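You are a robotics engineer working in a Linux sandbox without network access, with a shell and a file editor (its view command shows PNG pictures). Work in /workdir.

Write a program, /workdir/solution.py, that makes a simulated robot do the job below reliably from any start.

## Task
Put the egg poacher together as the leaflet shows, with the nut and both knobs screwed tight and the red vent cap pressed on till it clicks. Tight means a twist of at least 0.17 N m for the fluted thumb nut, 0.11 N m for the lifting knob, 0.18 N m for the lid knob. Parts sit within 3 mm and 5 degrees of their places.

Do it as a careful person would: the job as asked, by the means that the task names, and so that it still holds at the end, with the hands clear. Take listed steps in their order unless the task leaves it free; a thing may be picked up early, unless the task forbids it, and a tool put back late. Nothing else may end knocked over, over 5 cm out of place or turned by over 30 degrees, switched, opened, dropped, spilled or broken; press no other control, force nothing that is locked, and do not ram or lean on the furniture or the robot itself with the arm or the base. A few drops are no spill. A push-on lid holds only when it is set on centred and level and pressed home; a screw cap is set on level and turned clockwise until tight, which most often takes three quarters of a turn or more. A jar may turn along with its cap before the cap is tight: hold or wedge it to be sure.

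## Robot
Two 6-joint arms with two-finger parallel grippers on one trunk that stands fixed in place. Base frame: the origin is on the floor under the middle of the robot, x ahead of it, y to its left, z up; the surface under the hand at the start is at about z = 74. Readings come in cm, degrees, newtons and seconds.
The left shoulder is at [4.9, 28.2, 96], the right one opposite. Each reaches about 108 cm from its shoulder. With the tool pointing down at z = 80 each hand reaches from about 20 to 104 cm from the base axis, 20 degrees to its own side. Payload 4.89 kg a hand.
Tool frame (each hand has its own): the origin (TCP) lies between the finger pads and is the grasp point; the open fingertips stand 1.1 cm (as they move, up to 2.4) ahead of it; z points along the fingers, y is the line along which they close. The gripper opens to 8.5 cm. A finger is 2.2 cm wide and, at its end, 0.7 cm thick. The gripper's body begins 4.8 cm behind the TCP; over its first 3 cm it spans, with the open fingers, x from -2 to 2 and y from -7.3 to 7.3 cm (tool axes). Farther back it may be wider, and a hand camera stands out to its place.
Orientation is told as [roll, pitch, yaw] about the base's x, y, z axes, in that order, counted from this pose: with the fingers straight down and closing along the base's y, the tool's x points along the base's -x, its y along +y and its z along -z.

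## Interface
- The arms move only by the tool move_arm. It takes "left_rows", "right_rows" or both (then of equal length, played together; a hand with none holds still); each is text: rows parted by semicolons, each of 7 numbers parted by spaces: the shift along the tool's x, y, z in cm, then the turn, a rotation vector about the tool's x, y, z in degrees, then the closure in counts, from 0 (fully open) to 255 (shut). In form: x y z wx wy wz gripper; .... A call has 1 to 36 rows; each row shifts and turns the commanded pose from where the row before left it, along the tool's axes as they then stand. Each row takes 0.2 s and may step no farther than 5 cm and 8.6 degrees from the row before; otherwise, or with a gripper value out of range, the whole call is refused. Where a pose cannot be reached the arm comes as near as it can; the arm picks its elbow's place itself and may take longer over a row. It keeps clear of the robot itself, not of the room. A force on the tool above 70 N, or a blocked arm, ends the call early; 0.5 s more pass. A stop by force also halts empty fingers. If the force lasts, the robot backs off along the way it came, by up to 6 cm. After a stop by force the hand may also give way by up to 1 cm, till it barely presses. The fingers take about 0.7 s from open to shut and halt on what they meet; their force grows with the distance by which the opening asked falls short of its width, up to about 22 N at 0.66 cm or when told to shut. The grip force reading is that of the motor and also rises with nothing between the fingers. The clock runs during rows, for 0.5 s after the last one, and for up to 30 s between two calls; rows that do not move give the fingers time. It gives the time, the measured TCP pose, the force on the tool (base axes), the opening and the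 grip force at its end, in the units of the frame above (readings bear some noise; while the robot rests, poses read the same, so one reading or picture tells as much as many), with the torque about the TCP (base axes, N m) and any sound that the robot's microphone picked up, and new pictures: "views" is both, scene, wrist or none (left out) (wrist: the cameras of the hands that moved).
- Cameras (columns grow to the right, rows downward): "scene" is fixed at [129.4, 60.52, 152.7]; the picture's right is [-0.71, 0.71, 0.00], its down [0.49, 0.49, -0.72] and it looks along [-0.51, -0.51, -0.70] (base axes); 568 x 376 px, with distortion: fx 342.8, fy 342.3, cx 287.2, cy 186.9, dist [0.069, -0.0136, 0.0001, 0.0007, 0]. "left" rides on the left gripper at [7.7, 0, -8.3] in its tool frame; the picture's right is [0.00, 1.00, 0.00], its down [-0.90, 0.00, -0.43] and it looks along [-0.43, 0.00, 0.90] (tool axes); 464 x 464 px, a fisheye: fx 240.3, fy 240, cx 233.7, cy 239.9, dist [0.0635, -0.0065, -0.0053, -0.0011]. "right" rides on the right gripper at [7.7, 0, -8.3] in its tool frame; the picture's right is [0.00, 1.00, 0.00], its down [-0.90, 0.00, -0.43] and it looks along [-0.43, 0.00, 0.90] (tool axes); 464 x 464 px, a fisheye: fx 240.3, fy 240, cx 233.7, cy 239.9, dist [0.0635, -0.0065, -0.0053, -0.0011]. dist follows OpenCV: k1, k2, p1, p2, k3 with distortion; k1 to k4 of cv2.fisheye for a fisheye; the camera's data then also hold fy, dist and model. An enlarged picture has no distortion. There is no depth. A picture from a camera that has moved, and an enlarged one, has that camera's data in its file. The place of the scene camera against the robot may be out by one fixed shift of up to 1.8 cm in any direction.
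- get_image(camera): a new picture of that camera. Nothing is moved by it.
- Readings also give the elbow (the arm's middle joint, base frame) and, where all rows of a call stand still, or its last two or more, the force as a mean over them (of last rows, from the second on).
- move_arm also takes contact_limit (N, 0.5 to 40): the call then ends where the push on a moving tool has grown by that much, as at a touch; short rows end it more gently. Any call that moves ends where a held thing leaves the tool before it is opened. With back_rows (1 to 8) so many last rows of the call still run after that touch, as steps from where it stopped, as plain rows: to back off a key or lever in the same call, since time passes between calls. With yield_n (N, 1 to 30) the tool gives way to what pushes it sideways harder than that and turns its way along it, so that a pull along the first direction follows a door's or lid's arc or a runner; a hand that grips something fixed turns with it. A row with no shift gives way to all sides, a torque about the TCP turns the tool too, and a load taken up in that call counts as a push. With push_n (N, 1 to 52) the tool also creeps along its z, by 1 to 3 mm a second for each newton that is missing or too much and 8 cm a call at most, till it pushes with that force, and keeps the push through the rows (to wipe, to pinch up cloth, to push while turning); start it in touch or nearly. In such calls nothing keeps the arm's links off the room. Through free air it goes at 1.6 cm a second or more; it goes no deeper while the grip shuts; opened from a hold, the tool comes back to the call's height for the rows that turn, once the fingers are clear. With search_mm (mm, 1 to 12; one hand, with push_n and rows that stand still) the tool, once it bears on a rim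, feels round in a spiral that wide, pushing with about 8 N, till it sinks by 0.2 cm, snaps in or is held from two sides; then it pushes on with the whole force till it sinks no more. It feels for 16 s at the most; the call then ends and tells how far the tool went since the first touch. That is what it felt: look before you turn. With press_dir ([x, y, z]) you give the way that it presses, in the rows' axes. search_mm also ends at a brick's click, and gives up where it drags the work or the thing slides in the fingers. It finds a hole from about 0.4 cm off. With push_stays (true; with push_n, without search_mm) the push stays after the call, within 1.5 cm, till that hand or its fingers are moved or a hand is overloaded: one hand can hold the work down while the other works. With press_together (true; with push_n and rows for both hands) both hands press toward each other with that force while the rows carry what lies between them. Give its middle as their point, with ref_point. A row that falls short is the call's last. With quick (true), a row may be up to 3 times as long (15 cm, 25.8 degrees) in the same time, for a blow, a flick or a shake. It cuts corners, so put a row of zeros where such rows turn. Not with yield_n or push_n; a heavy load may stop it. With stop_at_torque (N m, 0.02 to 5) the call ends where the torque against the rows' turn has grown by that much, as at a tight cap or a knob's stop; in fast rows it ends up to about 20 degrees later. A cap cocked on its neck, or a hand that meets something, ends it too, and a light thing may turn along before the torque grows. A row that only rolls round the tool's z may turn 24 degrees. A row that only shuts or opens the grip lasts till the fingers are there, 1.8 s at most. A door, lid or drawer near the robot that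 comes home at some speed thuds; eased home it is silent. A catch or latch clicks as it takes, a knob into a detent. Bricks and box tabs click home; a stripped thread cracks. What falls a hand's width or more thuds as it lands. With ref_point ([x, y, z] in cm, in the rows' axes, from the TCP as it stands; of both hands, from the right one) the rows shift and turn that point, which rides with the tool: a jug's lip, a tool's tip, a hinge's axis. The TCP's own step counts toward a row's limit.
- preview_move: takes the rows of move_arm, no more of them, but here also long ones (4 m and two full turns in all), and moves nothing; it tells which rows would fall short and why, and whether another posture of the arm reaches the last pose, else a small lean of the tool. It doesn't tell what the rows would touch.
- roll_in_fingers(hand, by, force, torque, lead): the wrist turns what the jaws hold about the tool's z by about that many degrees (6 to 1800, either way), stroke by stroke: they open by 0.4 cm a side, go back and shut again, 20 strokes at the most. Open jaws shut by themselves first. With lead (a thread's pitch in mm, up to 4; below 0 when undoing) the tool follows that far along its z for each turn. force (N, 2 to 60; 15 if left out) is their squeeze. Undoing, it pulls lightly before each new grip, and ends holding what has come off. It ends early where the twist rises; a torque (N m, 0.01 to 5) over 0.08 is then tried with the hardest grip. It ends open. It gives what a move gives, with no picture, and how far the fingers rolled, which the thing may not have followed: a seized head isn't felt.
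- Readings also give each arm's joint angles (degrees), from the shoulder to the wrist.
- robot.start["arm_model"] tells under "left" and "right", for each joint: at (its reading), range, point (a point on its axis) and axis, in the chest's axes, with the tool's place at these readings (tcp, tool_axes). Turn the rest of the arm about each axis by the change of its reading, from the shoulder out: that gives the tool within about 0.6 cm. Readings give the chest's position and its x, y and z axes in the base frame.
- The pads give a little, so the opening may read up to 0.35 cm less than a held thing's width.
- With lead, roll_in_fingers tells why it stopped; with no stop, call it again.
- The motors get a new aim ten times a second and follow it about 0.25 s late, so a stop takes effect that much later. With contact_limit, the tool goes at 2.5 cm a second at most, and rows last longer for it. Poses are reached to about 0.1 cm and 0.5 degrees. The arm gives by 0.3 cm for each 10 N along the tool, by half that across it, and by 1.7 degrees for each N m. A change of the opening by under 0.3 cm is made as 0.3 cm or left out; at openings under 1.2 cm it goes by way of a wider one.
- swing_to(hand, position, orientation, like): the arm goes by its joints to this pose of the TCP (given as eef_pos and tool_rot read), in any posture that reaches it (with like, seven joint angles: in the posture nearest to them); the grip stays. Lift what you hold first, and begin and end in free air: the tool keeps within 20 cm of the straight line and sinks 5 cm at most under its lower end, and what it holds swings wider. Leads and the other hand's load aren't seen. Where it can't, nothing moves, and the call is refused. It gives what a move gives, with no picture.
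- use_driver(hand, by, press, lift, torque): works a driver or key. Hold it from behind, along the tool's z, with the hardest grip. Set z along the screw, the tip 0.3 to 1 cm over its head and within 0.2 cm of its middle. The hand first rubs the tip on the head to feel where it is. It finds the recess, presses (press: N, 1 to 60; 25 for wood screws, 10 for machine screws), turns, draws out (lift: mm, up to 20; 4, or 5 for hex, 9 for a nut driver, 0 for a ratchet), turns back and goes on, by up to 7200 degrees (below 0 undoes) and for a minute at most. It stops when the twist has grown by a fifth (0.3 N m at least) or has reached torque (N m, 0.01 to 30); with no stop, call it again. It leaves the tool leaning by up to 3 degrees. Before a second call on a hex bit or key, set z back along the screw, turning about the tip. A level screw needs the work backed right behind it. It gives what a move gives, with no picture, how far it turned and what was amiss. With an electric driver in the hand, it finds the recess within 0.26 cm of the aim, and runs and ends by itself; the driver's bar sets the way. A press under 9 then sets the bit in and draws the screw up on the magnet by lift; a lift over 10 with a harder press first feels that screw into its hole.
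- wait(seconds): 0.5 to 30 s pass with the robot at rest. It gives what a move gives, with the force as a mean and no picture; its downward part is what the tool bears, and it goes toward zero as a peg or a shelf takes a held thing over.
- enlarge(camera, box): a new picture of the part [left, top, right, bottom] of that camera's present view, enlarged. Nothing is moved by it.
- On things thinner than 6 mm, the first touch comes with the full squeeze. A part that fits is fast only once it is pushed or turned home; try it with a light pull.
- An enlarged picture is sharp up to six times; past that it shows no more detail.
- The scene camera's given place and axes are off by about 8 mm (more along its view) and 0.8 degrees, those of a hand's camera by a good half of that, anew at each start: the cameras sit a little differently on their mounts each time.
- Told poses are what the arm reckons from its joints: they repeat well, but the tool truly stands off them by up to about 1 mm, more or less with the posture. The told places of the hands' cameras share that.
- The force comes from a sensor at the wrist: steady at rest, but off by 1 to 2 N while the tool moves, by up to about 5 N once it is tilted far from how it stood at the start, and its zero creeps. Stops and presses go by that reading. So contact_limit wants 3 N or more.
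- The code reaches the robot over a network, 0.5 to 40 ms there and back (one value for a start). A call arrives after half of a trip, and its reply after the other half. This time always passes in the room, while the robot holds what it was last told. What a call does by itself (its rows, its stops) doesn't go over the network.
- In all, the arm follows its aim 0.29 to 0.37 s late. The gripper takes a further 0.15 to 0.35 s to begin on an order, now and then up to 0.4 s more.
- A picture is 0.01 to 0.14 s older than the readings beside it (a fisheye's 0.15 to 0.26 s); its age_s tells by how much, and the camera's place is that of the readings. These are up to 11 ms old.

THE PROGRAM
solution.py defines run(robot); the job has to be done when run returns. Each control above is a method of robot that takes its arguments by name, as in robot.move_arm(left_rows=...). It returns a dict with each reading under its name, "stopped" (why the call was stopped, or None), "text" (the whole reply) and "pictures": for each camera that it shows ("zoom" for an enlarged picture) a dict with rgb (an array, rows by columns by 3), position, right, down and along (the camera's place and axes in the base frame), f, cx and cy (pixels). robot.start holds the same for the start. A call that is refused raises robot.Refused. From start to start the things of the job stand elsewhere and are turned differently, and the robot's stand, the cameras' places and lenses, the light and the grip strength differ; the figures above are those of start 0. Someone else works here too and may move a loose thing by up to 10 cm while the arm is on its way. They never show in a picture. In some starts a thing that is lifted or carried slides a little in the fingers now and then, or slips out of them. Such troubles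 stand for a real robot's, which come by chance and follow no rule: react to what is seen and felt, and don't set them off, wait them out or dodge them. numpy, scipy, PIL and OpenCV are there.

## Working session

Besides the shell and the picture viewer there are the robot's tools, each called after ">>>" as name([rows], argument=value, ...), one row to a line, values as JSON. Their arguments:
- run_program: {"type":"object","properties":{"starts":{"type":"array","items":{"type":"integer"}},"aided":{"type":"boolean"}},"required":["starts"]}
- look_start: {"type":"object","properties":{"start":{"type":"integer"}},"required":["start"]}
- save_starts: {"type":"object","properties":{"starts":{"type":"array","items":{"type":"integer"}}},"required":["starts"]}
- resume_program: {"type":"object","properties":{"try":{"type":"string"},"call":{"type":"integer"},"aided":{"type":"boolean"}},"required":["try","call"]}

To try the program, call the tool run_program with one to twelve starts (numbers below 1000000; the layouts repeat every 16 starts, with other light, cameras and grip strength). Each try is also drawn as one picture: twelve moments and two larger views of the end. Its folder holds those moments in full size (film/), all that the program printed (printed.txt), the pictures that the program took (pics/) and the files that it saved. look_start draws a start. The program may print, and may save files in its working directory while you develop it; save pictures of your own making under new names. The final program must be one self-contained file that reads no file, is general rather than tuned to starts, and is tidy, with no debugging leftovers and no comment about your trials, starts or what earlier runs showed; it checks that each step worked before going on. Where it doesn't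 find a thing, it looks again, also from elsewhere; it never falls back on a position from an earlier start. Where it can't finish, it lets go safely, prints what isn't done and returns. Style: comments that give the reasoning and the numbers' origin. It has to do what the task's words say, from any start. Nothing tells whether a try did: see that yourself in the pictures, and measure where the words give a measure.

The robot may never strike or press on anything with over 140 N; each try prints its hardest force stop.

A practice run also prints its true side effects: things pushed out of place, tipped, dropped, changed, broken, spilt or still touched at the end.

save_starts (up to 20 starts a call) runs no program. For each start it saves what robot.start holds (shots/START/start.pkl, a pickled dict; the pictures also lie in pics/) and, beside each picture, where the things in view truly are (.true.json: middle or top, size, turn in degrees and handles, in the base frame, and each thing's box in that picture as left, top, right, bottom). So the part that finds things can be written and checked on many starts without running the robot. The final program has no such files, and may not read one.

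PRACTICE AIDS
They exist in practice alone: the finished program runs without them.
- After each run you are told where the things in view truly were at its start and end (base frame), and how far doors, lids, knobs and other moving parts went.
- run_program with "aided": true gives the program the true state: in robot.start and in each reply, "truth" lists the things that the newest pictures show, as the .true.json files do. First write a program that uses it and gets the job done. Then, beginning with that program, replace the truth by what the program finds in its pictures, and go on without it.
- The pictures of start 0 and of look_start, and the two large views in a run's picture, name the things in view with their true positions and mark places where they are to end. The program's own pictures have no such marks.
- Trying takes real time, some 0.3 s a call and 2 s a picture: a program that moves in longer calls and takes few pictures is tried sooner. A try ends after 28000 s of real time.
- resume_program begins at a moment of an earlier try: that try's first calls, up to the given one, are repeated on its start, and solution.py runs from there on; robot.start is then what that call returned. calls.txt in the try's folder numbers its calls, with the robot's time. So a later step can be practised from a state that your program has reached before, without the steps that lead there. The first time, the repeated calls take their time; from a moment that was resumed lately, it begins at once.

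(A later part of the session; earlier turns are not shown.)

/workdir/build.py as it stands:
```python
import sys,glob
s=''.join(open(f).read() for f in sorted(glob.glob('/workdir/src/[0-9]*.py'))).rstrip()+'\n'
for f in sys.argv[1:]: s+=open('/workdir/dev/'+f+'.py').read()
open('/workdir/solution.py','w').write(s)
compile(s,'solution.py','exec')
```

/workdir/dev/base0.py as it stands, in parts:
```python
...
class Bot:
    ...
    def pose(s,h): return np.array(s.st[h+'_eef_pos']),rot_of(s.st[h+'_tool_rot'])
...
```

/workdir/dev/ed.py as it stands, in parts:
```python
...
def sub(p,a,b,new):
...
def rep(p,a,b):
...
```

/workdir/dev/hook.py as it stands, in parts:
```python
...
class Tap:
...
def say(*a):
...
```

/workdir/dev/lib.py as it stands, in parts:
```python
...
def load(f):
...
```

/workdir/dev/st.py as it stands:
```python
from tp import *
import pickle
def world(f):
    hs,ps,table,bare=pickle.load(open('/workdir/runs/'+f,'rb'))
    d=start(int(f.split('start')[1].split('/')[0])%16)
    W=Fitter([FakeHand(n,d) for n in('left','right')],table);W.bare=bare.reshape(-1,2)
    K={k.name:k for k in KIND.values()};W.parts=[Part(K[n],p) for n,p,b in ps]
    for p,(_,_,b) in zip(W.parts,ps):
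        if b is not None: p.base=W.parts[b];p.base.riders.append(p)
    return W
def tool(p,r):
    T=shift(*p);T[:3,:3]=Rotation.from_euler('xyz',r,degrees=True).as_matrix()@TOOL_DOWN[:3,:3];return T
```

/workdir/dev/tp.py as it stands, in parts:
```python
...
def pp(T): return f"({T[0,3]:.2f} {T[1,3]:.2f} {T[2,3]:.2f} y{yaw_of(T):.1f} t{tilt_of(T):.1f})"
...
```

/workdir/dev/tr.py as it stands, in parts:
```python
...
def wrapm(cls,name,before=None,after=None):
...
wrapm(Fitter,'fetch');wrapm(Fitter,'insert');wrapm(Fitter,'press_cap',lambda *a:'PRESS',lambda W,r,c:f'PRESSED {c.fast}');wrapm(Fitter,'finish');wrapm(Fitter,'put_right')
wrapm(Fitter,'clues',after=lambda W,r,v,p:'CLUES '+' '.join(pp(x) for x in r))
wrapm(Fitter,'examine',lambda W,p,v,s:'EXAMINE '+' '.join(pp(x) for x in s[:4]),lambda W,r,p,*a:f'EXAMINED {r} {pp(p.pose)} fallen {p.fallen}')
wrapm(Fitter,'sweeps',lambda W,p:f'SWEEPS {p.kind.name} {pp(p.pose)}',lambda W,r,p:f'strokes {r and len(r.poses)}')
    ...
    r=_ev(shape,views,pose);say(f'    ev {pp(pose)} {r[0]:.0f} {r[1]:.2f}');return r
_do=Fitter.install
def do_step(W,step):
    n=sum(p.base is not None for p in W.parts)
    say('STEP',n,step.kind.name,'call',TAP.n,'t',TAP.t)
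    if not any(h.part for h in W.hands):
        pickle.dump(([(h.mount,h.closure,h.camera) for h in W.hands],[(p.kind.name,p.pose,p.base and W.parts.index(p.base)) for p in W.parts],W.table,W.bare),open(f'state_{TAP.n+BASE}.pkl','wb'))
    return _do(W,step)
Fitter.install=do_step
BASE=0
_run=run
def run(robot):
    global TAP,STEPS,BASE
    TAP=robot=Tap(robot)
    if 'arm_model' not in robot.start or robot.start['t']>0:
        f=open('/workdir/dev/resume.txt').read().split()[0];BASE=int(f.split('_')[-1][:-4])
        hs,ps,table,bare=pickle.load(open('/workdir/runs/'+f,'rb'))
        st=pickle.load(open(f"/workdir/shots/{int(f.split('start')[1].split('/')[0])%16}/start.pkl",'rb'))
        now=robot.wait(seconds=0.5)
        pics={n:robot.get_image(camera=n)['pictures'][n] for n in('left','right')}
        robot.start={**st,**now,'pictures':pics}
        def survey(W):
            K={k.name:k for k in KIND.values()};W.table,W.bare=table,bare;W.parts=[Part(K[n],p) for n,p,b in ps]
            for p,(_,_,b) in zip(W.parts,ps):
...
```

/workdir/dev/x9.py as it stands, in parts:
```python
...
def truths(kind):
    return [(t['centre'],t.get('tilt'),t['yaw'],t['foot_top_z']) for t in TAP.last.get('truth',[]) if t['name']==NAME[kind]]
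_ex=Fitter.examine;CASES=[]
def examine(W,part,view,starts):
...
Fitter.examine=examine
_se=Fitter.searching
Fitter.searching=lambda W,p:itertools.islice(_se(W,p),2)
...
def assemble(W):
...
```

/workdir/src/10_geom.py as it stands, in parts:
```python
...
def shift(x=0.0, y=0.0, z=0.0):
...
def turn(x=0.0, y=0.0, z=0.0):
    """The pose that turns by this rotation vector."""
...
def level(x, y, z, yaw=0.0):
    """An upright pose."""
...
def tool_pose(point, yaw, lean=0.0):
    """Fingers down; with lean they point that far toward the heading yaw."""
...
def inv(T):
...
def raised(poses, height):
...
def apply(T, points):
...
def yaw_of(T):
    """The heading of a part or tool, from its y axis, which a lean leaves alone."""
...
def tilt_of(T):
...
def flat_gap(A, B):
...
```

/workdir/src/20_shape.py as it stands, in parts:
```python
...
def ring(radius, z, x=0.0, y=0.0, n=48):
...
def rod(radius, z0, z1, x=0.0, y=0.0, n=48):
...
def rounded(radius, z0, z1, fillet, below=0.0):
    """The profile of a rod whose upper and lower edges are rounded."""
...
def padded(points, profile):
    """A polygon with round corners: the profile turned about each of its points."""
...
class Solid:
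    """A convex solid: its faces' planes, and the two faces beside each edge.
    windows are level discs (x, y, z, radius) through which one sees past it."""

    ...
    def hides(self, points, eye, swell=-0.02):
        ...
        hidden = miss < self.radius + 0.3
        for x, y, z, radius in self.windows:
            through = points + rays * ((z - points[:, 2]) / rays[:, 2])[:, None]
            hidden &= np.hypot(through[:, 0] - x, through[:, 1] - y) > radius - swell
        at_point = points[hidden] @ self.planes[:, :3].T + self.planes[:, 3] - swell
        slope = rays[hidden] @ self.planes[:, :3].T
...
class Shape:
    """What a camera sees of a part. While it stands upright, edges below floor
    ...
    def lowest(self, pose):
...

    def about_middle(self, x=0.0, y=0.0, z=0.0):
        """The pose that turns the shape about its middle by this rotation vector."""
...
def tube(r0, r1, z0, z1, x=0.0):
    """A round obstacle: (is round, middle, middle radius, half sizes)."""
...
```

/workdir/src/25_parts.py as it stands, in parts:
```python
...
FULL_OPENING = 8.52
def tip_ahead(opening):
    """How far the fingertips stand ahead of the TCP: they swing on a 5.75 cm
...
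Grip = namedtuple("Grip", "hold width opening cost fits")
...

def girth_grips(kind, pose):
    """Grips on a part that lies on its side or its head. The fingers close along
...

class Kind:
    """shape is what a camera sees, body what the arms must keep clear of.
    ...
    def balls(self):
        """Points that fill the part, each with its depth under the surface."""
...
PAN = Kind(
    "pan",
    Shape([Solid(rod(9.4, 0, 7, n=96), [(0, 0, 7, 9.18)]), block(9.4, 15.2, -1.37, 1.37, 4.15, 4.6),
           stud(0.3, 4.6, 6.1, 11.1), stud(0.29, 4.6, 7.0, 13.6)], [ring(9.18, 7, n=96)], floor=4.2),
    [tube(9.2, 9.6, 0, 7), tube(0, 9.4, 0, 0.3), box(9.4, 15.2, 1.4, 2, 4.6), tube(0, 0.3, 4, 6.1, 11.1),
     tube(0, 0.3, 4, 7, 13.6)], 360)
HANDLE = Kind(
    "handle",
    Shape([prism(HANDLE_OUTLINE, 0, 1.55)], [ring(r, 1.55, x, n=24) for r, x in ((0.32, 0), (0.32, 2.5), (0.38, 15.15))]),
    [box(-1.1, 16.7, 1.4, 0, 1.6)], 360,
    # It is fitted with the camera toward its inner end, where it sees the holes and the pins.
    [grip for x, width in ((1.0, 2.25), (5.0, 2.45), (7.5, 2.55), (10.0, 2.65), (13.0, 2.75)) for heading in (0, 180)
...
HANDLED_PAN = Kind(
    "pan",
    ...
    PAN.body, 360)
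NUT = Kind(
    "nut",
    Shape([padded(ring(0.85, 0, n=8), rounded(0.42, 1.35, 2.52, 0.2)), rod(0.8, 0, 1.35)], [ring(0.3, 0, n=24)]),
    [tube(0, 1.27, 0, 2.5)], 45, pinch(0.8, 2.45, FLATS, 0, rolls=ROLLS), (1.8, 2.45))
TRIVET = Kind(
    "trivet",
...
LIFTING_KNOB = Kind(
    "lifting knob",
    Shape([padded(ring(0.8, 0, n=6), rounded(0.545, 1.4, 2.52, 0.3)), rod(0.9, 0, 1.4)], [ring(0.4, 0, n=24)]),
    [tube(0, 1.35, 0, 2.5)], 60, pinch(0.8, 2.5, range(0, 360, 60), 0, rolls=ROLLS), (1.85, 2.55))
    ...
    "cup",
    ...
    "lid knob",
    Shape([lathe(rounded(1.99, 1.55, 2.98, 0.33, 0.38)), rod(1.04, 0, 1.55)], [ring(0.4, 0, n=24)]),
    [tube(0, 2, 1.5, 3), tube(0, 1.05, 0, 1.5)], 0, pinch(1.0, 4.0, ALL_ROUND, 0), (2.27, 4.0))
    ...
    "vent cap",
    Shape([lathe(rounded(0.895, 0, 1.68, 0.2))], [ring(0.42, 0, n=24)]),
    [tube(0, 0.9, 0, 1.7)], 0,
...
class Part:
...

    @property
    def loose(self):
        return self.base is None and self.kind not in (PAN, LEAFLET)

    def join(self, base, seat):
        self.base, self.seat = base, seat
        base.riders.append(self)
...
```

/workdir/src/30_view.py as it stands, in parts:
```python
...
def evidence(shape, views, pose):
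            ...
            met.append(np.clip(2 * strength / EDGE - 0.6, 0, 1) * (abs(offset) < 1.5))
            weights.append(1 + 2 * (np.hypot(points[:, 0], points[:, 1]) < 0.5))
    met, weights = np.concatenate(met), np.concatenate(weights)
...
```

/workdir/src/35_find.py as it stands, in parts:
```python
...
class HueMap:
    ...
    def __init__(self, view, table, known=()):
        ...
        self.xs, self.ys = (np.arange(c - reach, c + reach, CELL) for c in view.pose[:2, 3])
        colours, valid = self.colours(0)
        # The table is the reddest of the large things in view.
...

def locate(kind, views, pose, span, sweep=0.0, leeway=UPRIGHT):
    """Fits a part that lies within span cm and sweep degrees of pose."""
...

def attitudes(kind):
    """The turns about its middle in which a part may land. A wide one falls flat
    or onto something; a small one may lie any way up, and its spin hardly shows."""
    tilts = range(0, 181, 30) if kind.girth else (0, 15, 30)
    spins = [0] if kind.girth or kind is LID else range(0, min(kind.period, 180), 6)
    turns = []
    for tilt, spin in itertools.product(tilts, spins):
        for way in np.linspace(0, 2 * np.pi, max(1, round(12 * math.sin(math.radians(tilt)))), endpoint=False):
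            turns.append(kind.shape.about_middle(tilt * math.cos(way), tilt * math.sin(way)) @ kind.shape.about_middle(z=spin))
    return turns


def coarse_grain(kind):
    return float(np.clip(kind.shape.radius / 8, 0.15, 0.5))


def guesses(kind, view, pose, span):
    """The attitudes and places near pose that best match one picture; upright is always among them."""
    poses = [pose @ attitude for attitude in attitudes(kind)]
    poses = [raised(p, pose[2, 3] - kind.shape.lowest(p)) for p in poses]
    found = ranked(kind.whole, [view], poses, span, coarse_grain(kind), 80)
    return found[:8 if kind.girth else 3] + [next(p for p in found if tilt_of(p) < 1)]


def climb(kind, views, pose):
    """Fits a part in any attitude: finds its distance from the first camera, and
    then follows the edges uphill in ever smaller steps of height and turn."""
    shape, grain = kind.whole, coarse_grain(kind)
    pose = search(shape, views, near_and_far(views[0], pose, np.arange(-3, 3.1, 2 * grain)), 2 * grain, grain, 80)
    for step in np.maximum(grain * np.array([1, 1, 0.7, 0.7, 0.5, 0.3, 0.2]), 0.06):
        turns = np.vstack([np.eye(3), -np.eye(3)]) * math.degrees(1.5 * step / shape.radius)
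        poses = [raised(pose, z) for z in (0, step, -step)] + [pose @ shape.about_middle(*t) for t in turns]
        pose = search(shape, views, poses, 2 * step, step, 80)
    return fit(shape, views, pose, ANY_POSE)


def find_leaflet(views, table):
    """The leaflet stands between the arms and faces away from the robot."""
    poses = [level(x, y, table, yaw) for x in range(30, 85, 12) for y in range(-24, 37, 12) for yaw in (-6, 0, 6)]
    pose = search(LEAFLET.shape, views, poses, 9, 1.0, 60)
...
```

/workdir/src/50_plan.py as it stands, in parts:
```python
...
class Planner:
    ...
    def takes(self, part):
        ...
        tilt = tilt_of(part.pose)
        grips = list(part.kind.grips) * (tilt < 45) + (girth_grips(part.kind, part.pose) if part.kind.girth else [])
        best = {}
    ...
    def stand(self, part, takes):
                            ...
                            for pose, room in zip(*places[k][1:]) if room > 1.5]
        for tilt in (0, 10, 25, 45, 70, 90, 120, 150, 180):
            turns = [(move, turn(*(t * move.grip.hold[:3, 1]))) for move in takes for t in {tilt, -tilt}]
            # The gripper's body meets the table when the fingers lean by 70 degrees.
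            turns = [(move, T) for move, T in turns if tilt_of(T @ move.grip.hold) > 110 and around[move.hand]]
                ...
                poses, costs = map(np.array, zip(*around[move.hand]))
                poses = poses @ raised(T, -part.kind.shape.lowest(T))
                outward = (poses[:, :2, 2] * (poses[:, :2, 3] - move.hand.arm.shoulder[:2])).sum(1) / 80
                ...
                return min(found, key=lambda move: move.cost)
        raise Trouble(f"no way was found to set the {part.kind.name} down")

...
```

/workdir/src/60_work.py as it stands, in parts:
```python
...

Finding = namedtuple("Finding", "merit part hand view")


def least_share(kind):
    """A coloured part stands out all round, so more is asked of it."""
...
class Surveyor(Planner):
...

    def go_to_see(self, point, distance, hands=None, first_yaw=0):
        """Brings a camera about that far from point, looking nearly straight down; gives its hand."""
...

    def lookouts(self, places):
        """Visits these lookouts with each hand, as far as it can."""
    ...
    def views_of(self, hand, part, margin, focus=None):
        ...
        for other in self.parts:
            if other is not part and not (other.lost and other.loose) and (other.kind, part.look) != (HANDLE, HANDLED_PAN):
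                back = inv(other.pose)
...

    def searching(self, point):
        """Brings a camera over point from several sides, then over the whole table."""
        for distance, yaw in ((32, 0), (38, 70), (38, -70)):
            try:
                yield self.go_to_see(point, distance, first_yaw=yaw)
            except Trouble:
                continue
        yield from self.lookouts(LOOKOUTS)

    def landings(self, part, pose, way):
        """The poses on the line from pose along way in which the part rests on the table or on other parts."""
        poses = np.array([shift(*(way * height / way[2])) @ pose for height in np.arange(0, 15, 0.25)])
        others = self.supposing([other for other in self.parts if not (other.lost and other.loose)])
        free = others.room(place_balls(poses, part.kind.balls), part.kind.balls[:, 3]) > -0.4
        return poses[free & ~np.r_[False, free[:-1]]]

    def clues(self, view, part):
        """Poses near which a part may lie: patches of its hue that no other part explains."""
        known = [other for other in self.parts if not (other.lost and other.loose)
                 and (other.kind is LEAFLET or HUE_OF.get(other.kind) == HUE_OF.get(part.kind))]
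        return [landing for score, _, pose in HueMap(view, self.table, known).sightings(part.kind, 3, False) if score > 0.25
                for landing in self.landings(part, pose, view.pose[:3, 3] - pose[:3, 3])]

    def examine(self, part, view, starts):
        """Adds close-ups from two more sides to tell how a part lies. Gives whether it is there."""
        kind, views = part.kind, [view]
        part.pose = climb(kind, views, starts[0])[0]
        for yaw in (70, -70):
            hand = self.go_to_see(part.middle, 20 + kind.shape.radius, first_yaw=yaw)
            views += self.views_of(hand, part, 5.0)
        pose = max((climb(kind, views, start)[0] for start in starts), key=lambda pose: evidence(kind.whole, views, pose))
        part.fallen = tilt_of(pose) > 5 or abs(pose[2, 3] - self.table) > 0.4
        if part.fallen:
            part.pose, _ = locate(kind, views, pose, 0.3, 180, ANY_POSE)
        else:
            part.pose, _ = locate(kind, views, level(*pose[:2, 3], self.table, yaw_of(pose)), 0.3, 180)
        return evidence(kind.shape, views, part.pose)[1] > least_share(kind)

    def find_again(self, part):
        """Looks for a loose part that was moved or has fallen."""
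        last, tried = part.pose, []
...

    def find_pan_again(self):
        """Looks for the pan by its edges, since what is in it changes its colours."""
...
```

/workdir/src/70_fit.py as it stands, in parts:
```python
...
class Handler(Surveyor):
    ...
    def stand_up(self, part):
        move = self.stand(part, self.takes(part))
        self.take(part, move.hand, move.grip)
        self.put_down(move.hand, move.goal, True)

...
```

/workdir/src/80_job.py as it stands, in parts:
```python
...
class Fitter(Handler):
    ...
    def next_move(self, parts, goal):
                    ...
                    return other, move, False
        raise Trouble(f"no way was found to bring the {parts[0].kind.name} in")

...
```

View /workdir/pics/m.png

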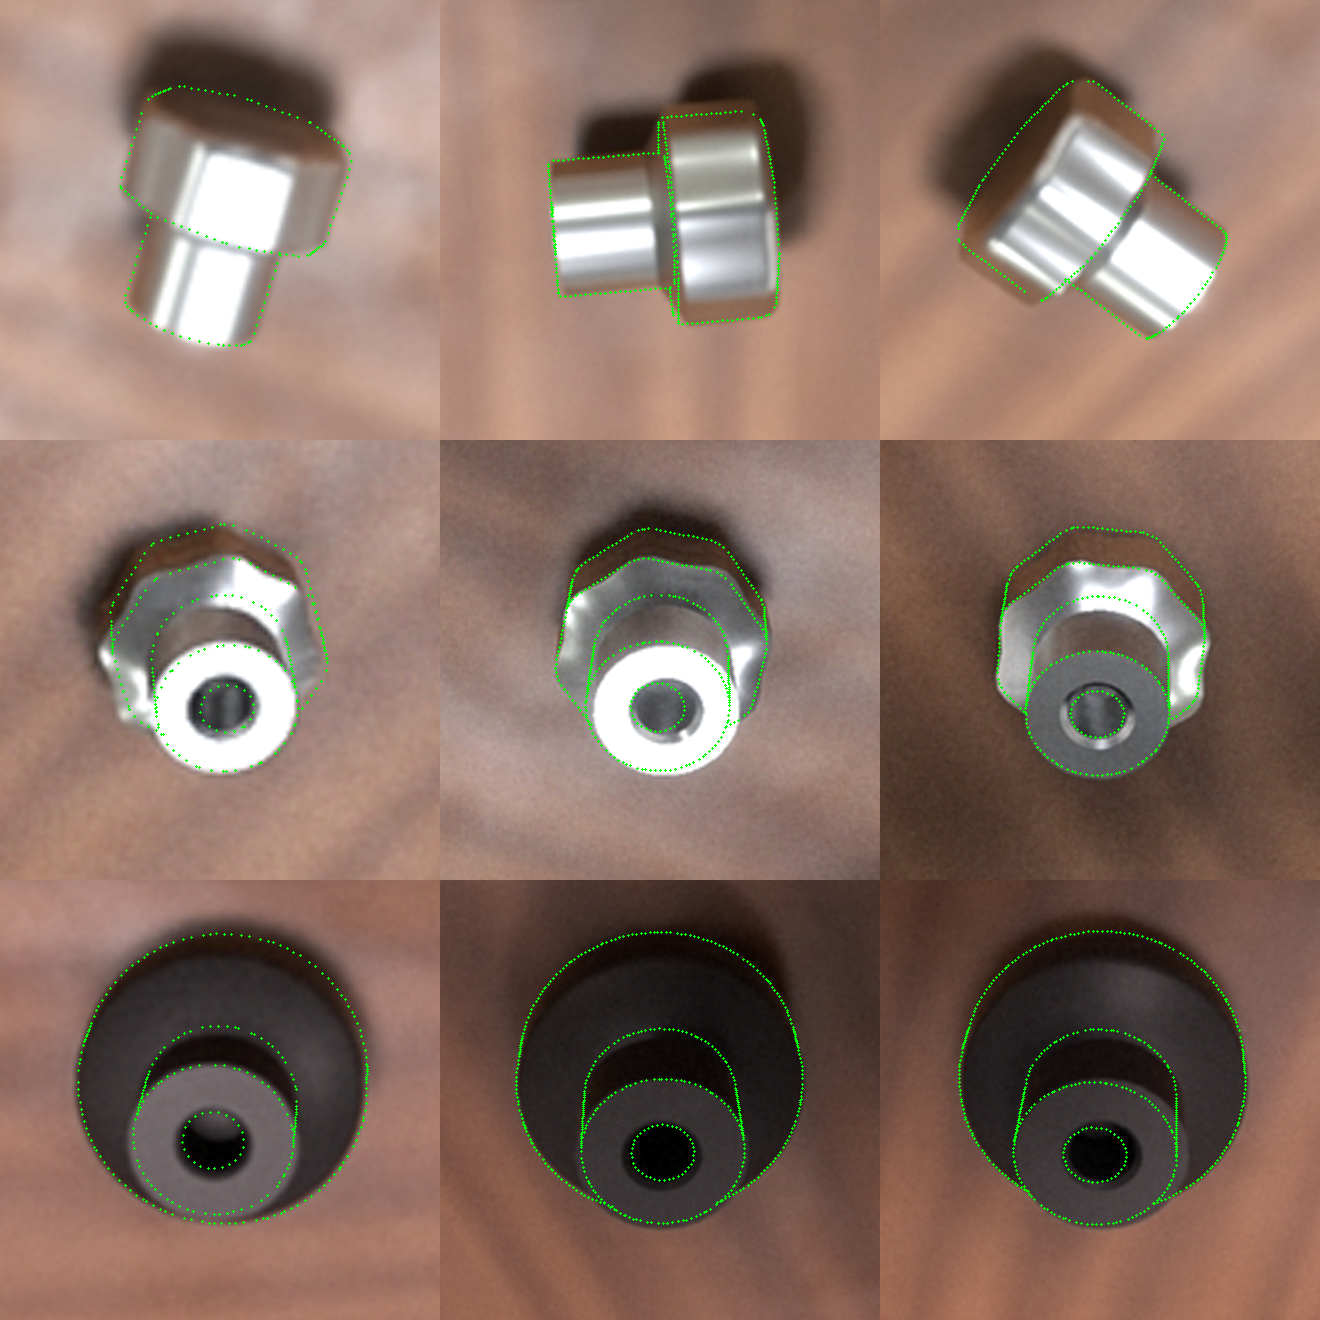

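```bash
cd /workdir; cat dev/ed.py; cat > /tmp/e1.py <<'E'
exec(open('/workdir/dev/ed.py').read())
S='/workdir/src/'
rep(S+'20_shape.py','''        for x, y, z, radius in self.windows:
            through = points + rays * ((z - points[:, 2]) / rays[:, 2])[:, None]
            hidden &= np.hypot(through[:, 0] - x, through[:, 1] - y) > radius - swell
''','''        for x, y, top, radius in self.windows:
            heights = np.array([np.full(len(points), top), np.maximum(points[:, 2], self.corners[:, 2].min())])
            through = points + rays * ((heights - points[:, 2]) / rays[:, 2])[..., None]
            hidden &= np.hypot(through[..., 0] - x, through[..., 1] - y).max(0) > radius - swell
''')
rep(S+'20_shape.py','windows are level discs (x, y, z, radius) through which one sees past it.','windows are upright holes (x, y, top, radius) through which one sees past it.')
rep(S+'20_shape.py','''    def about_middle(self''','''    def resting(self, pose, floor):
        """The pose raised or lowered till the shape touches this level."""
        return raised(pose, floor - self.lowest(pose))

    def about_middle(self''')
P=S+'25_parts.py'
rep(P,'''Shape([padded(ring(0.85, 0, n=8), rounded(0.42, 1.35, 2.52, 0.2)), rod(0.8, 0, 1.35)], [ring(0.3, 0, n=24)]),''',
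'''Shape([np.vstack([padded(ring(0.85, 0, n=8), rounded(0.42, 1.35, 2.52, 0.2)), ring(0.8, 1.15)]), rod(0.8, 0, 1.15)],
          [ring(0.42, 0, n=24)]),''')
rep(P,'rod(0.9, 0, 1.4)], [ring(0.4, 0, n=24)])','rod(0.9, 0, 1.4)], [ring(0.52, 0, n=24)])')
rep(P,'rod(1.04, 0, 1.55)], [ring(0.4, 0, n=24)])','rod(1.07, 0, 1.55)], [ring(0.52, 0, n=24)])')
rep(P,'0.2))], [ring(0.42, 0, n=24)])','0.2))], [ring(0.5, 0, n=24)])')
sub(P,'def girth_grips','class Kind:','''def fallen_grips(kind, pose):
    """Grips on a small part in any attitude; the fingers close along the level. If that
    is across its axis, a turn about that line stands it up. The other grips, and those
    with one side of the pads, are for a part that has rolled against something."""
    height, girth = kind.girth
    toward, grips = math.degrees(math.atan2(pose[1, 2], pose[0, 2])), []
    for heading in toward + np.arange(0, 360, 30):
        closing = level(0, 0, 0, heading)[:3, 1]
        if abs(closing @ pose[:3, 2]) < 0.15:
            point, width, leans, cost = apply(pose, (0, 0, height)), girth, range(-66, 67, 6), 0
        else:
            middle = apply(pose, kind.shape.middle)
            spread = (apply(pose, kind.shape.corners) - middle) @ closing
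            point, width = middle + closing * (spread.max() + spread.min()) / 2, round(np.ptp(spread), 1)
            leans, cost = range(-48, 49, 12), width / kind.shape.radius
        for lean, depth, aside in itertools.product(leans, (1.0, 0.6, 0.3, 0.1), (0, 0.5, -0.5, 0.8, -0.8)):
            hold = inv(pose) @ tool_pose(point, heading, lean) @ shift(aside, 0, depth - tip_ahead(width))
            grips.append(Grip(hold, width, min(width + 1.6, FULL_OPENING), cost + abs(lean) / 50 + 1 - depth + 2 * aside ** 2, False))
    return grips


''')
rep(S+'30_view.py','points[:, 1]) < 0.5))','points[:, 1]) < 0.6))')
E
python3 /tmp/e1.py; grep -n "def sub" -A8 dev/ed.py; sed -n '/^def fallen_grips/,/^class Kind/p' src/25_parts.py | tail -5
```

```text
import os
os.chdir('/workdir')
def sub(p,a,b,new):
    s=open(p).read();i=s.index(a);j=s.index(b,i) if b else len(s)
    open(p,'w').write(s[:i]+new+s[j:])
def rep(p,a,b):
    s=open(p).read();assert s.count(a)==1,(p,a,s.count(a));open(p,'w').write(s.replace(a,b))
3:def sub(p,a,b,new):
4-    s=open(p).read();i=s.index(a);j=s.index(b,i) if b else len(s)
5-    open(p,'w').write(s[:i]+new+s[j:])
6-def rep(p,a,b):
7-    s=open(p).read();assert s.count(a)==1,(p,a,s.count(a));open(p,'w').write(s.replace(a,b))
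            grips.append(Grip(hold, width, min(width + 1.6, FULL_OPENING), cost + abs(lean) / 50 + 1 - depth + 2 * aside ** 2, False))
    return grips


class Kind:
```

```bash
cd /workdir; cat > /tmp/e2.py <<'E'
exec(open('/workdir/dev/ed.py').read())
S='/workdir/src/'
F=S+'35_find.py'
sub(F,'        colours, valid = self.colours(0)','def locate(','''        tones, inside, free = self.redrawn(0)
        # The table is the reddest of the large things in view.
        colours = tones[inside & free, 1:]
        self.wood = np.median(colours[colours[:, 0] > np.percentile(colours[:, 0], 35)], 0)

    def redrawn(self, height):
        """For each cell of the level at this height: its tones, whether it is in the picture, and whether it is free."""
        points = np.stack([*np.meshgrid(self.xs, self.ys), np.full((len(self.ys), len(self.xs)), self.table + height)], -1)
        uv = self.view.pixels(points)
        return sample(self.view.tones, uv), self.view.inside(uv), sample(self.free, uv) > 0.9

    def patches(self, kind, height, fallen):
        """The cells that may show this part, and those that may lie around it."""
        tones, inside, free = self.redrawn(height)
        nearest = np.argmin([np.linalg.norm(tones[..., 1:] - self.wood - hue, axis=2) for hue in HUES.values()], 0)
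        own, table = ((nearest == list(HUES).index(name)) & inside & free for name in (HUE_OF.get(kind, "grey"), "table"))
        if not fallen:
            return own, table
        if kind in HUE_OF:
            return own, ~own
        # Chrome on its side mirrors the wood, but is lighter or darker than the grain gets.
        brightness = (40 * tones[..., 0]).astype(np.uint8)
        odd = table & (cv2.absdiff(brightness, cv2.medianBlur(brightness, 25)) > 40 * 0.3)
        return own | odd, table & ~odd | inside & ~free

    def sightings(self, kind, count, fallen=False):
        """The likeliest places of a part: its own hue with table all round it.
        A fallen one may also lie beside other parts or, if it is coloured, on them."""
        height, turns = stencils(kind)
        own, around = np.float32(self.patches(kind, height, fallen))
        scores = np.array([cv2.filter2D(own, -1, cover, borderType=cv2.BORDER_CONSTANT)
                           * cv2.filter2D(around, -1, band, borderType=cv2.BORDER_CONSTANT) for _, cover, band in turns])
        best, found = scores.max(0), []
        for _ in range(count):
            row, col = np.unravel_index(best.argmax(), best.shape)
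            pose = shift(self.xs[col], self.ys[row], self.table) @ turns[scores[:, row, col].argmax()][0]
            found.append(Sighting(float(best[row, col]), kind, pose))
            cv2.circle(best, (int(col), int(row)), round(max(1.5 * kind.shape.radius, 3) / CELL), 0, -1)
        return found


''')
sub(F,'def attitudes','def find_leaflet','''def attitudes(kind):
    """The turns about its middle in which a part may land. A wide one falls flat
    or onto something; a small one may lie any way up, and its spin hardly shows."""
    tilts = range(0, 181, 30) if kind.girth else (0, 15, 30, 45)
    spins = [0] if kind.girth or kind is LID else range(0, min(kind.period, 180), 6)
    turns = []
    for tilt, spin in itertools.product(tilts, spins):
        for way in np.linspace(0, 2 * np.pi, max(1, round(16 * math.sin(math.radians(tilt)))), endpoint=False):
            turns.append(kind.shape.about_middle(tilt * math.cos(way), tilt * math.sin(way)) @ kind.shape.about_middle(z=spin))
    return turns


def coarse_grain(kind):
    return float(np.clip(kind.shape.radius / 8, 0.15, 0.5))


def guesses(kind, views, middle, span, floor):
    """The attitudes and places near middle that best match the pictures; upright is
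    always among them. floor is the level on which the part rests, or None if not known."""
    poses = [shift(*middle - kind.shape.middle) @ attitude for attitude in attitudes(kind)]
    if floor is not None:
        poses = [kind.shape.resting(pose, floor) for pose in poses]
    found = ranked(kind.whole, views, poses, span, coarse_grain(kind), 80)
    return found[:6 if kind.girth else 3] + [min(found, key=lambda pose: round(tilt_of(pose)))]


def climb(kind, views, pose, far=0.0):
    """Fits a part in any attitude: finds its distance from the first camera to within
    far cm, and then follows the edges uphill in ever smaller steps of height and turn."""
    shape, grain = kind.whole, coarse_grain(kind)
    pose = search(shape, views, near_and_far(views[0], pose, np.arange(-far, far + 0.1, 2 * grain)), 2 * grain, grain, 80)
    for step in np.maximum(grain * np.array([1, 1, 0.7, 0.7, 0.5, 0.3, 0.2]), 0.06):
        turns = np.vstack([np.eye(3), -np.eye(3)]) * math.degrees(1.5 * step / shape.radius)
        poses = [raised(pose, z) for z in (0, step, -step)] + [pose @ shape.about_middle(*t) for t in turns]
        pose = search(shape, views, poses, 2 * step, step, 80)
    return fit(shape, views, pose, ANY_POSE)


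''')
W=S+'60_work.py'
sub(W,'    def go_to_see','    def lookouts','''    def go_to_see(self, point, distance, heading=None, lean=0, part=None):
        """Brings a camera about that far from point, as nearly as it can with this heading
        (else its arm's) and lean, and so that nothing hides the part. Gives its hand."""
        options = []
        for hand in self.hands:
            first = self.heading_to(hand, point) if heading is None else heading
            angles = list(itertools.product((0, 30, -30, 60, -60, 90, -90), (0, -12, 12, 24)))
            poses = np.array([self.viewpoint(hand, point, first + a, b, distance) for a, b in angles])
            costs = self.pose_costs(hand, poses, FULL_OPENING, [part]) + [abs(a) / 150 + abs(b - lean) / 30 for a, b in angles]
            if part:
                sights = point + np.linspace(0.1, 0.7, 30)[:, None] * ((poses @ hand.camera)[:, None, :3, 3] - point)
                costs += np.maximum(1 - self.room(sights, 0, [part]), 0)
            options += [(cost + flat_gap(hand.pose, pose) / 100, hand, pose) for cost, pose in zip(costs, poses) if np.isfinite(cost)]
        if not options:
            raise Trouble("no camera can be brought there")
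        _, hand, pose = min(options, key=lambda option: option[0])
        self.travel(hand, pose, FULL_OPENING)
        return hand

''')
sub(W,'    def searching','    def find_pan_again','''    def searching(self, point):
        """Brings a camera over point from several sides, then over the whole table."""
        for distance, heading in ((32, None), (38, 80), (38, -80)):
            try:
                yield self.go_to_see(point, distance, heading)
            except Trouble:
                continue
        yield from self.lookouts(LOOKOUTS + MORE_LOOKOUTS)

    def room_for(self, part, poses):
        """How far a lost part would be from the known ones; below 0 it would sink into them."""
        known = self.supposing([other for other in self.parts if not other.astray])
        return known.room(place_balls(poses, part.kind.balls), part.kind.balls[:, 3])

    def could_rest(self, part, pose):
        """Whether it would neither float nor sink. Bodies are told as solid, so a
        part in a hollow seems to sink by up to half its radius."""
        room, height = self.room_for(part, pose[None])[0], part.kind.shape.lowest(pose) - self.table
        return height > -0.5 and room > -0.5 * (1 + part.kind.shape.radius) and min(room, height) < 0.8

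    def clues(self, view, part, last):
        """Where a lost part may lie: at patches of its hue that no other part explains, on the table or
        on what stands in front of it. A grey part makes no patch on others, so there it is guessed."""
        kind, pan, clues = part.kind, self.the(PAN), []
        known = [other for other in self.parts if not other.astray
                 and (kind not in HUE_OF or other.kind in (kind, LEAFLET))]
        for score, _, pose in HueMap(view, self.table, known).sightings(kind, 4, True):
            way = view.pose[:3, 3] - pose[:3, 3]
            poses = np.array([shift(*(way * height / way[2])) @ pose for height in np.arange(0, 15, 0.25)])
            free = self.room_for(part, poses) > -0.4
            landings = [poses[0], *poses[1:][free[1:] & ~free[:-1]]]
            clues += [Clue(apply(landing, kind.shape.middle), 2.5) for landing in landings if score > 0.2]
        if kind not in HUE_OF and flat_gap(last, pan.pose) < 30:
            heights = (0.45, 4.0, 7.0) if self.the(LID).loose else (8.5,)       # its floor, the plate, its rim; the lid
            clues += [Clue(pan.pose[:3, 3] + (z + kind.shape.middle[2]) * UP, 9.0) for z in heights]
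        return clues + [Clue(apply(last, kind.shape.middle), 8.0)] * (not kind.girth)

    def hint(self, hand, part, clue):
        """The pose near a clue that best matches one close-up."""
        kind = part.kind
        part.pose = shift(*clue.middle - kind.shape.middle)
        views = self.views_of(hand, part, clue.span + 2.5)
        floor = part.pose[2, 3] if part.pose[2, 3] < self.table + 1 else None
        start = guesses(kind, views, clue.middle, clue.span, floor)[0]
        pose, share = climb(kind, views, start, 2.0 * (floor is None))
        return Hint(share, pose, views[0], floor)

    def examine(self, part, hint):
        """Looks from three sides, slanting enough to show a bore, to tell how a
        part lies. Gives whether it is there."""
        kind, views, part.pose = part.kind, [hint.view], hint.pose
        first = math.degrees(math.atan2(*(part.middle - hint.view.pose[:3, 3])[1::-1]))
        for heading in (first, first + 120, first - 120):
            hand = self.go_to_see(part.middle, 20 + kind.shape.radius, heading, 24 if kind.girth else 0, part)
            views += self.views_of(hand, part, 3.5)
        pose, _ = climb(kind, views, hint.pose, 3.0 * (hint.floor is None))
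        poses = [climb(kind, views[1:], guess)[0] for guess in guesses(kind, views[1:], apply(pose, kind.shape.middle), 2, hint.floor)]
        pose = max([pose] + poses, key=lambda pose: (self.could_rest(part, pose), evidence(kind.whole, views[1:], pose)))
        part.fallen = tilt_of(pose) > 5 or pose[2, 3] > self.table + 0.4 or flat_gap(pose, self.the(PAN).pose) < 9
        if part.fallen:
            part.pose, _ = locate(kind, views[1:], pose, 0.3, 180, ANY_POSE)
        else:
            part.pose, _ = locate(kind, views[1:], level(*pose[:2, 3], self.table, yaw_of(pose)), 0.3, 180)
        return self.could_rest(part, part.pose) and evidence(kind.shape, views[1:], part.pose)[1] > least_share(kind)

    def find_again(self, part):
        """Looks for a loose part that was moved or has fallen. No spot is tried more than twice."""
        last, tried = part.pose, []
        for hand in self.searching(part.middle):
            view = hand.picture()
            clues = [clue for clue in self.clues(view, part, last) if view.inside(view.pixels(clue.middle), 40)
                     and sum(math.dist(clue.middle, other) < 2 for other in tried) < 2]
            tried += [clue.middle for clue in clues]
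            for hint in sorted((self.hint(hand, part, clue) for clue in clues), key=lambda hint: -hint.share)[:3]:
                if hint.share > LEAST_SHARE - 0.05 and self.examine(part, hint):
                    part.lost = False
                    return
            part.pose = last
        raise Trouble(f"the {part.kind.name} was not found again")

''')
rep(W,'''Finding = namedtuple("Finding", "merit part hand view")
''','''Finding = namedtuple("Finding", "merit part hand view")
Clue = namedtuple("Clue", "middle span")
Hint = namedtuple("Hint", "share pose view floor")
''')
rep(W,'not (other.lost and other.loose) and (other.kind','not other.astray and (other.kind')
rep(S+'25_parts.py','''    def join(self''','''    @property
    def astray(self):
        """Nothing is known of where it is."""
        return self.lost and self.loose

    def join(self''')
rep(S+'25_parts.py','tube(0, 9.4, 0, 0.3), box','tube(0, 9.4, 0, 0.4), box')
PL=S+'50_plan.py'
rep(PL,'girth_grips(part.kind','fallen_grips(part.kind')
sub(PL,'''        for tilt in (0, 10, 25''','''            # The gripper's body''','''        for tilt in (0, 10, 25, 45, 70, 90, 120, 150, 180, None):
            if tilt is None:     # as it lies
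                turns = [(move, shift(*-part.pose[:3, 3]) @ part.pose) for move in takes]
            else:
                turns = [(move, turn(*(t * move.grip.hold[:3, 1]))) for move in takes for t in {tilt, -tilt}
                         if abs(move.grip.hold[2, 1]) < 0.3]
''')
rep(PL,'poses @ raised(T, -part.kind.shape.lowest(T))','poses @ part.kind.shape.resting(T, 0)')
J=S+'80_job.py'
rep(J,'''        raise Trouble(f"no way was found to bring the {parts[0].kind.name} in")''','''        return parts[0], self.stand(parts[0], self.takes(parts[0])), False''')
rep(PL,'no way was found to set the {part.kind.name} down','no way was found to move the {part.kind.name}')
rep(S+'70_fit.py','''        move = self.stand(part, self.takes(part))
        self.take(part, move.hand, move.grip)
''','''        part.lost = True         # if no grip is found, it is looked at anew
        move = self.stand(part, self.takes(part))
        part.lost = False
        self.take(part, move.hand, move.grip)
''')
E
python3 /tmp/e2.py; python3 build.py; grep -n "go_to_see" src/*.py
```

```text
src/60_work.py:80:    def go_to_see(self, point, distance, heading=None, lean=0, part=None):
src/60_work.py:214:                yield self.go_to_see(point, distance, heading)
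src/60_work.py:263:            hand = self.go_to_see(part.middle, 20 + kind.shape.radius, heading, 24 if kind.girth else 0, part)
src/80_job.py:323:        hand = self.go_to_see(point, 20 + judged.kind.shape.radius)
```

```bash
cd /workdir; cat > /tmp/e3.py <<'E'
exec(open('/workdir/dev/ed.py').read())
T='/workdir/dev/tr.py'
sub(T,'_do=Fitter.install',None,'''_do=Fitter.install
def do_step(W,step):
    say('STEP',sum(p.base is not None for p in W.parts),step.kind.name,'call',TAP.n,'t',TAP.t)
    return _do(W,step)
Fitter.install=do_step
_pr=Fitter.put_right
def put_right(W):
    if sys._getframe(1).f_code.co_name=='assemble' or any(p.lost for p in W.parts): dump(W,f'state_{TAP.n}.pkl')
    return _pr(W)
Fitter.put_right=put_right
_run=run
def run(robot):
    global TAP
    TAP=robot=Tap(robot)
    if 'arm_model' not in robot.start or robot.start['t']>0:
        f=open('/workdir/dev/resume.txt').read().split()[0];TAP.n=int(f.split('_')[-1][:-4])
        W=undump('/workdir/runs/'+f,robot)
        try: W.assemble();print('assembled')
        except Trouble as e: print('Stopped',e)
        W.clear_hands()
    else: _run(robot)
''')
rep(T,"wrapm(Fitter,'clues',after=lambda W,r,v,p:'CLUES '+' '.join(pp(x) for x in r))","wrapm(Fitter,'clues',after=lambda W,r,*a:'CLUES '+' '.join(f'{x.middle.round(1)}{x.span}' for x in r))\nwrapm(Fitter,'hint',after=lambda W,r,*a:f'hint {pp(r.pose)} {r.share:.2f}')")
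rep(T,"lambda W,p,v,s:'EXAMINE '+' '.join(pp(x) for x in s[:4])","lambda W,p,h:'EXAMINE '+pp(h.pose)")
open('/workdir/dev/st.py','w').write('''import pickle
ALLK=[*COUNTS,LEAFLET,HANDLED_PAN,UNSEEN]
class _P(pickle.Pickler):
    def persistent_id(s,o):
        if isinstance(o,Kind): return ('k',ALLK.index(o))
        if type(o).__name__=='Tap': return ('r',0)
        if isinstance(o,type) and globals().get(o.__name__) is o and o.__module__==Kind.__module__: return ('c',o.__name__)
def dump(o,f): _P(open(f,'wb')).dump(o)
def undump(f,robot=None):
    class U(pickle.Unpickler):
        def persistent_load(s,p): return ALLK[p[1]] if p[0]=='k' else robot if p[0]=='r' else globals()[p[1]]
    return U(open(f,'rb')).load()
''')
X='/workdir/dev/x9.py'
sub(X,'_ex=Fitter.examine','_se=Fitter','''def slim(v):
    v=copy.copy(v);v.__dict__.pop('tones',None);return v
_ex=Fitter.examine
def examine(W,part,hint):
    got=[];vo=W.views_of
    def v2(*a):
        r=vo(*a);got.extend(r);return r
    W.views_of=v2
    try: r=_ex(W,part,hint)
    finally: del W.views_of
    say('TRUTH',[t for t in truths(part.kind) if part.kind is not CUP or math.dist(t[0],part.middle)<5])
    dump((W,part,hint._replace(view=slim(hint.view)),[slim(v) for v in got],r,truths(part.kind)),f'case_{TAP.n}.pkl')
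    return r
Fitter.examine=examine
_cl=Fitter.clues
def clues(W,view,part,last):
    dump((W,slim(view),part,last,truths(part.kind)),f'wide_{TAP.n}.pkl')
    return _cl(W,view,part,last)
Fitter.clues=clues
''')
sub(X,'PLAN=[',None,'''PLAN=[(CAP,None,60),(NUT,None,60),(LIFTING_KNOB,None,60),(LID_KNOB,None,60),(CAP,None,20),(NUT,None,20),(LID_KNOB,None,0),(CUP,None,45),(NUT,PAN,0),(HANDLE,PAN,0),(TRIVET,PAN,0),(LID,PAN,0)]
''')
E
python3 /tmp/e3.py; python3 build.py hook st tr x9
```

```text
(no output)
```

>>> run_program(starts=[24,30], aided=true)

```text
start 24: the program ran to its end; ended at 1541 s after 628 calls; force stops 0; side effects: po knob on the floor; po vent on the floor; picture: runs/024_start24/film.png
truly, at the start (base frame, cm): poacher pan middle [56.3, 18.0, 77.5], turned 87.0 degrees; pan handle middle [62.9, 57.8, 74.8], turned -4.0 degrees; three-armed trivet middle [39.4, 55.8, 76.9], turned -156.0 degrees; cup plate middle [40.4, -17.1, 74.9], turned -113.0 degrees; poaching cup middle [65.3, 36.8, 76.4], turned 77.0 degrees; poaching cup middle [63.9, 48.0, 76.4], turned 130.0 degrees; poaching cup middle [87.5, 22.9, 76.4], turned 175.0 degrees; poaching cup middle [72.3, 68.9, 76.4], turned 103.0 degrees; poacher lid middle [73.2, -8.7, 77.4], turned -165.0 degrees; finger guard middle [49.4, -1.1, 74.6], turned 88.0 degrees; fluted thumb nut middle [77.4, 41.0, 75.2], turned -164.0 degrees; lifting knob middle [49.4, 36.3, 75.2], turned -72.0 degrees; lid knob middle [61.5, -25.2, 75.5], turned 74.0 degrees; vent cap middle [74.6, 12.3, 74.8], turned 149.0 degrees; leaflet middle [30.9, 20.8, 87.3], turned 90.0 degrees
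truly, at the end (base frame, cm): poacher pan middle [56.3, 18.4, 77.5], turned 87.0 degrees; pan handle middle [77.5, 21.0, 74.8], turned 160.0 degrees; three-armed trivet middle [44.6, 46.5, 76.9], turned -146.0 degrees; cup plate middle [40.4, -17.1, 74.9], turned -113.0 degrees; poaching cup middle [65.3, 36.8, 76.4], turned 77.0 degrees; poaching cup middle [63.9, 48.0, 76.4], turned 130.0 degrees; poaching cup middle [89.5, 25.3, 76.4], turned -167.0 degrees; poaching cup middle [72.3, 68.9, 76.4], turned 103.0 degrees; poacher lid middle [71.7, -3.1, 77.4], turned 176.0 degrees; finger guard middle [49.4, -1.1, 74.6], turned 88.0 degrees; fluted thumb nut middle [52.3, -9.6, 75.3], turned 87.0 degrees; lifting knob middle [74.6, 11.9, 75.2], turned 3.0 degrees
The egg poacher is put together.

start 30: the program ran to its end; ended at 2526 s after 1005 calls; force stops 0; side effects: none; picture: runs/024_start30/film.png
truly, at the start (base frame, cm): poacher pan middle [67.2, -4.6, 77.5], turned 91.0 degrees; pan handle middle [85.8, 1.5, 74.8], turned -77.0 degrees; three-armed trivet middle [37.7, 32.0, 76.9], turned 4.0 degrees; cup plate middle [43.9, -44.5, 74.9], turned -146.0 degrees; poaching cup middle [52.0, 6.1, 76.4], turned 169.0 degrees; poaching cup middle [52.3, 32.9, 76.4], turned -105.0 degrees; poaching cup middle [73.3, 17.3, 76.4], turned -88.0 degrees; poaching cup middle [81.1, 45.8, 76.4], turned -70.0 degrees; poacher lid middle [76.5, -38.7, 77.4], turned -168.0 degrees; finger guard middle [50.0, -6.5, 74.6], turned -161.0 degrees; fluted thumb nut middle [60.0, 40.8, 75.2], turned 67.0 degrees; lifting knob middle [61.1, 23.5, 75.2], turned 26.0 degrees; lid knob middle [65.3, -57.6, 75.5], turned -107.0 degrees; vent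 cap middle [56.0, 16.0, 74.8], turned -112.0 degrees; leaflet middle [34.3, -3.3, 87.3], turned 90.0 degrees
truly, at the end (base frame, cm): poacher pan middle [67.2, -4.6, 77.5], turned 91.0 degrees; pan handle middle [66.7, -7.5, 75.3], turned -95.0 degrees; three-armed trivet middle [63.6, -27.1, 76.9], turned 158.0 degrees; cup plate middle [43.9, -44.5, 74.9], turned -146.0 degrees; poaching cup middle [50.9, 5.5, 76.4], turned 151.0 degrees; poaching cup middle [52.3, 33.0, 76.4], turned -106.0 degrees; poaching cup middle [73.3, 17.3, 76.4], turned -88.0 degrees; poaching cup middle [81.1, 46.8, 76.4], turned -51.0 degrees; poacher lid middle [69.2, -44.7, 77.4], turned 176.0 degrees; finger guard middle [50.0, -6.5, 74.6], turned -161.0 degrees; fluted thumb nut middle [55.9, -23.6, 75.1], turned -101.0 degrees; lifting knob middle [60.2, 39.2, 75.2], turned -38.0 degrees; lid knob middle [72.2, 39.3, 75.5], turned 173.0 degrees; vent cap middle [54.2, 21.4, 74.8], turned 33.0 degrees; churn paddle middle [50.0, 79.0, 75.5], turned 115.0 degrees
The egg poacher is put together.
```

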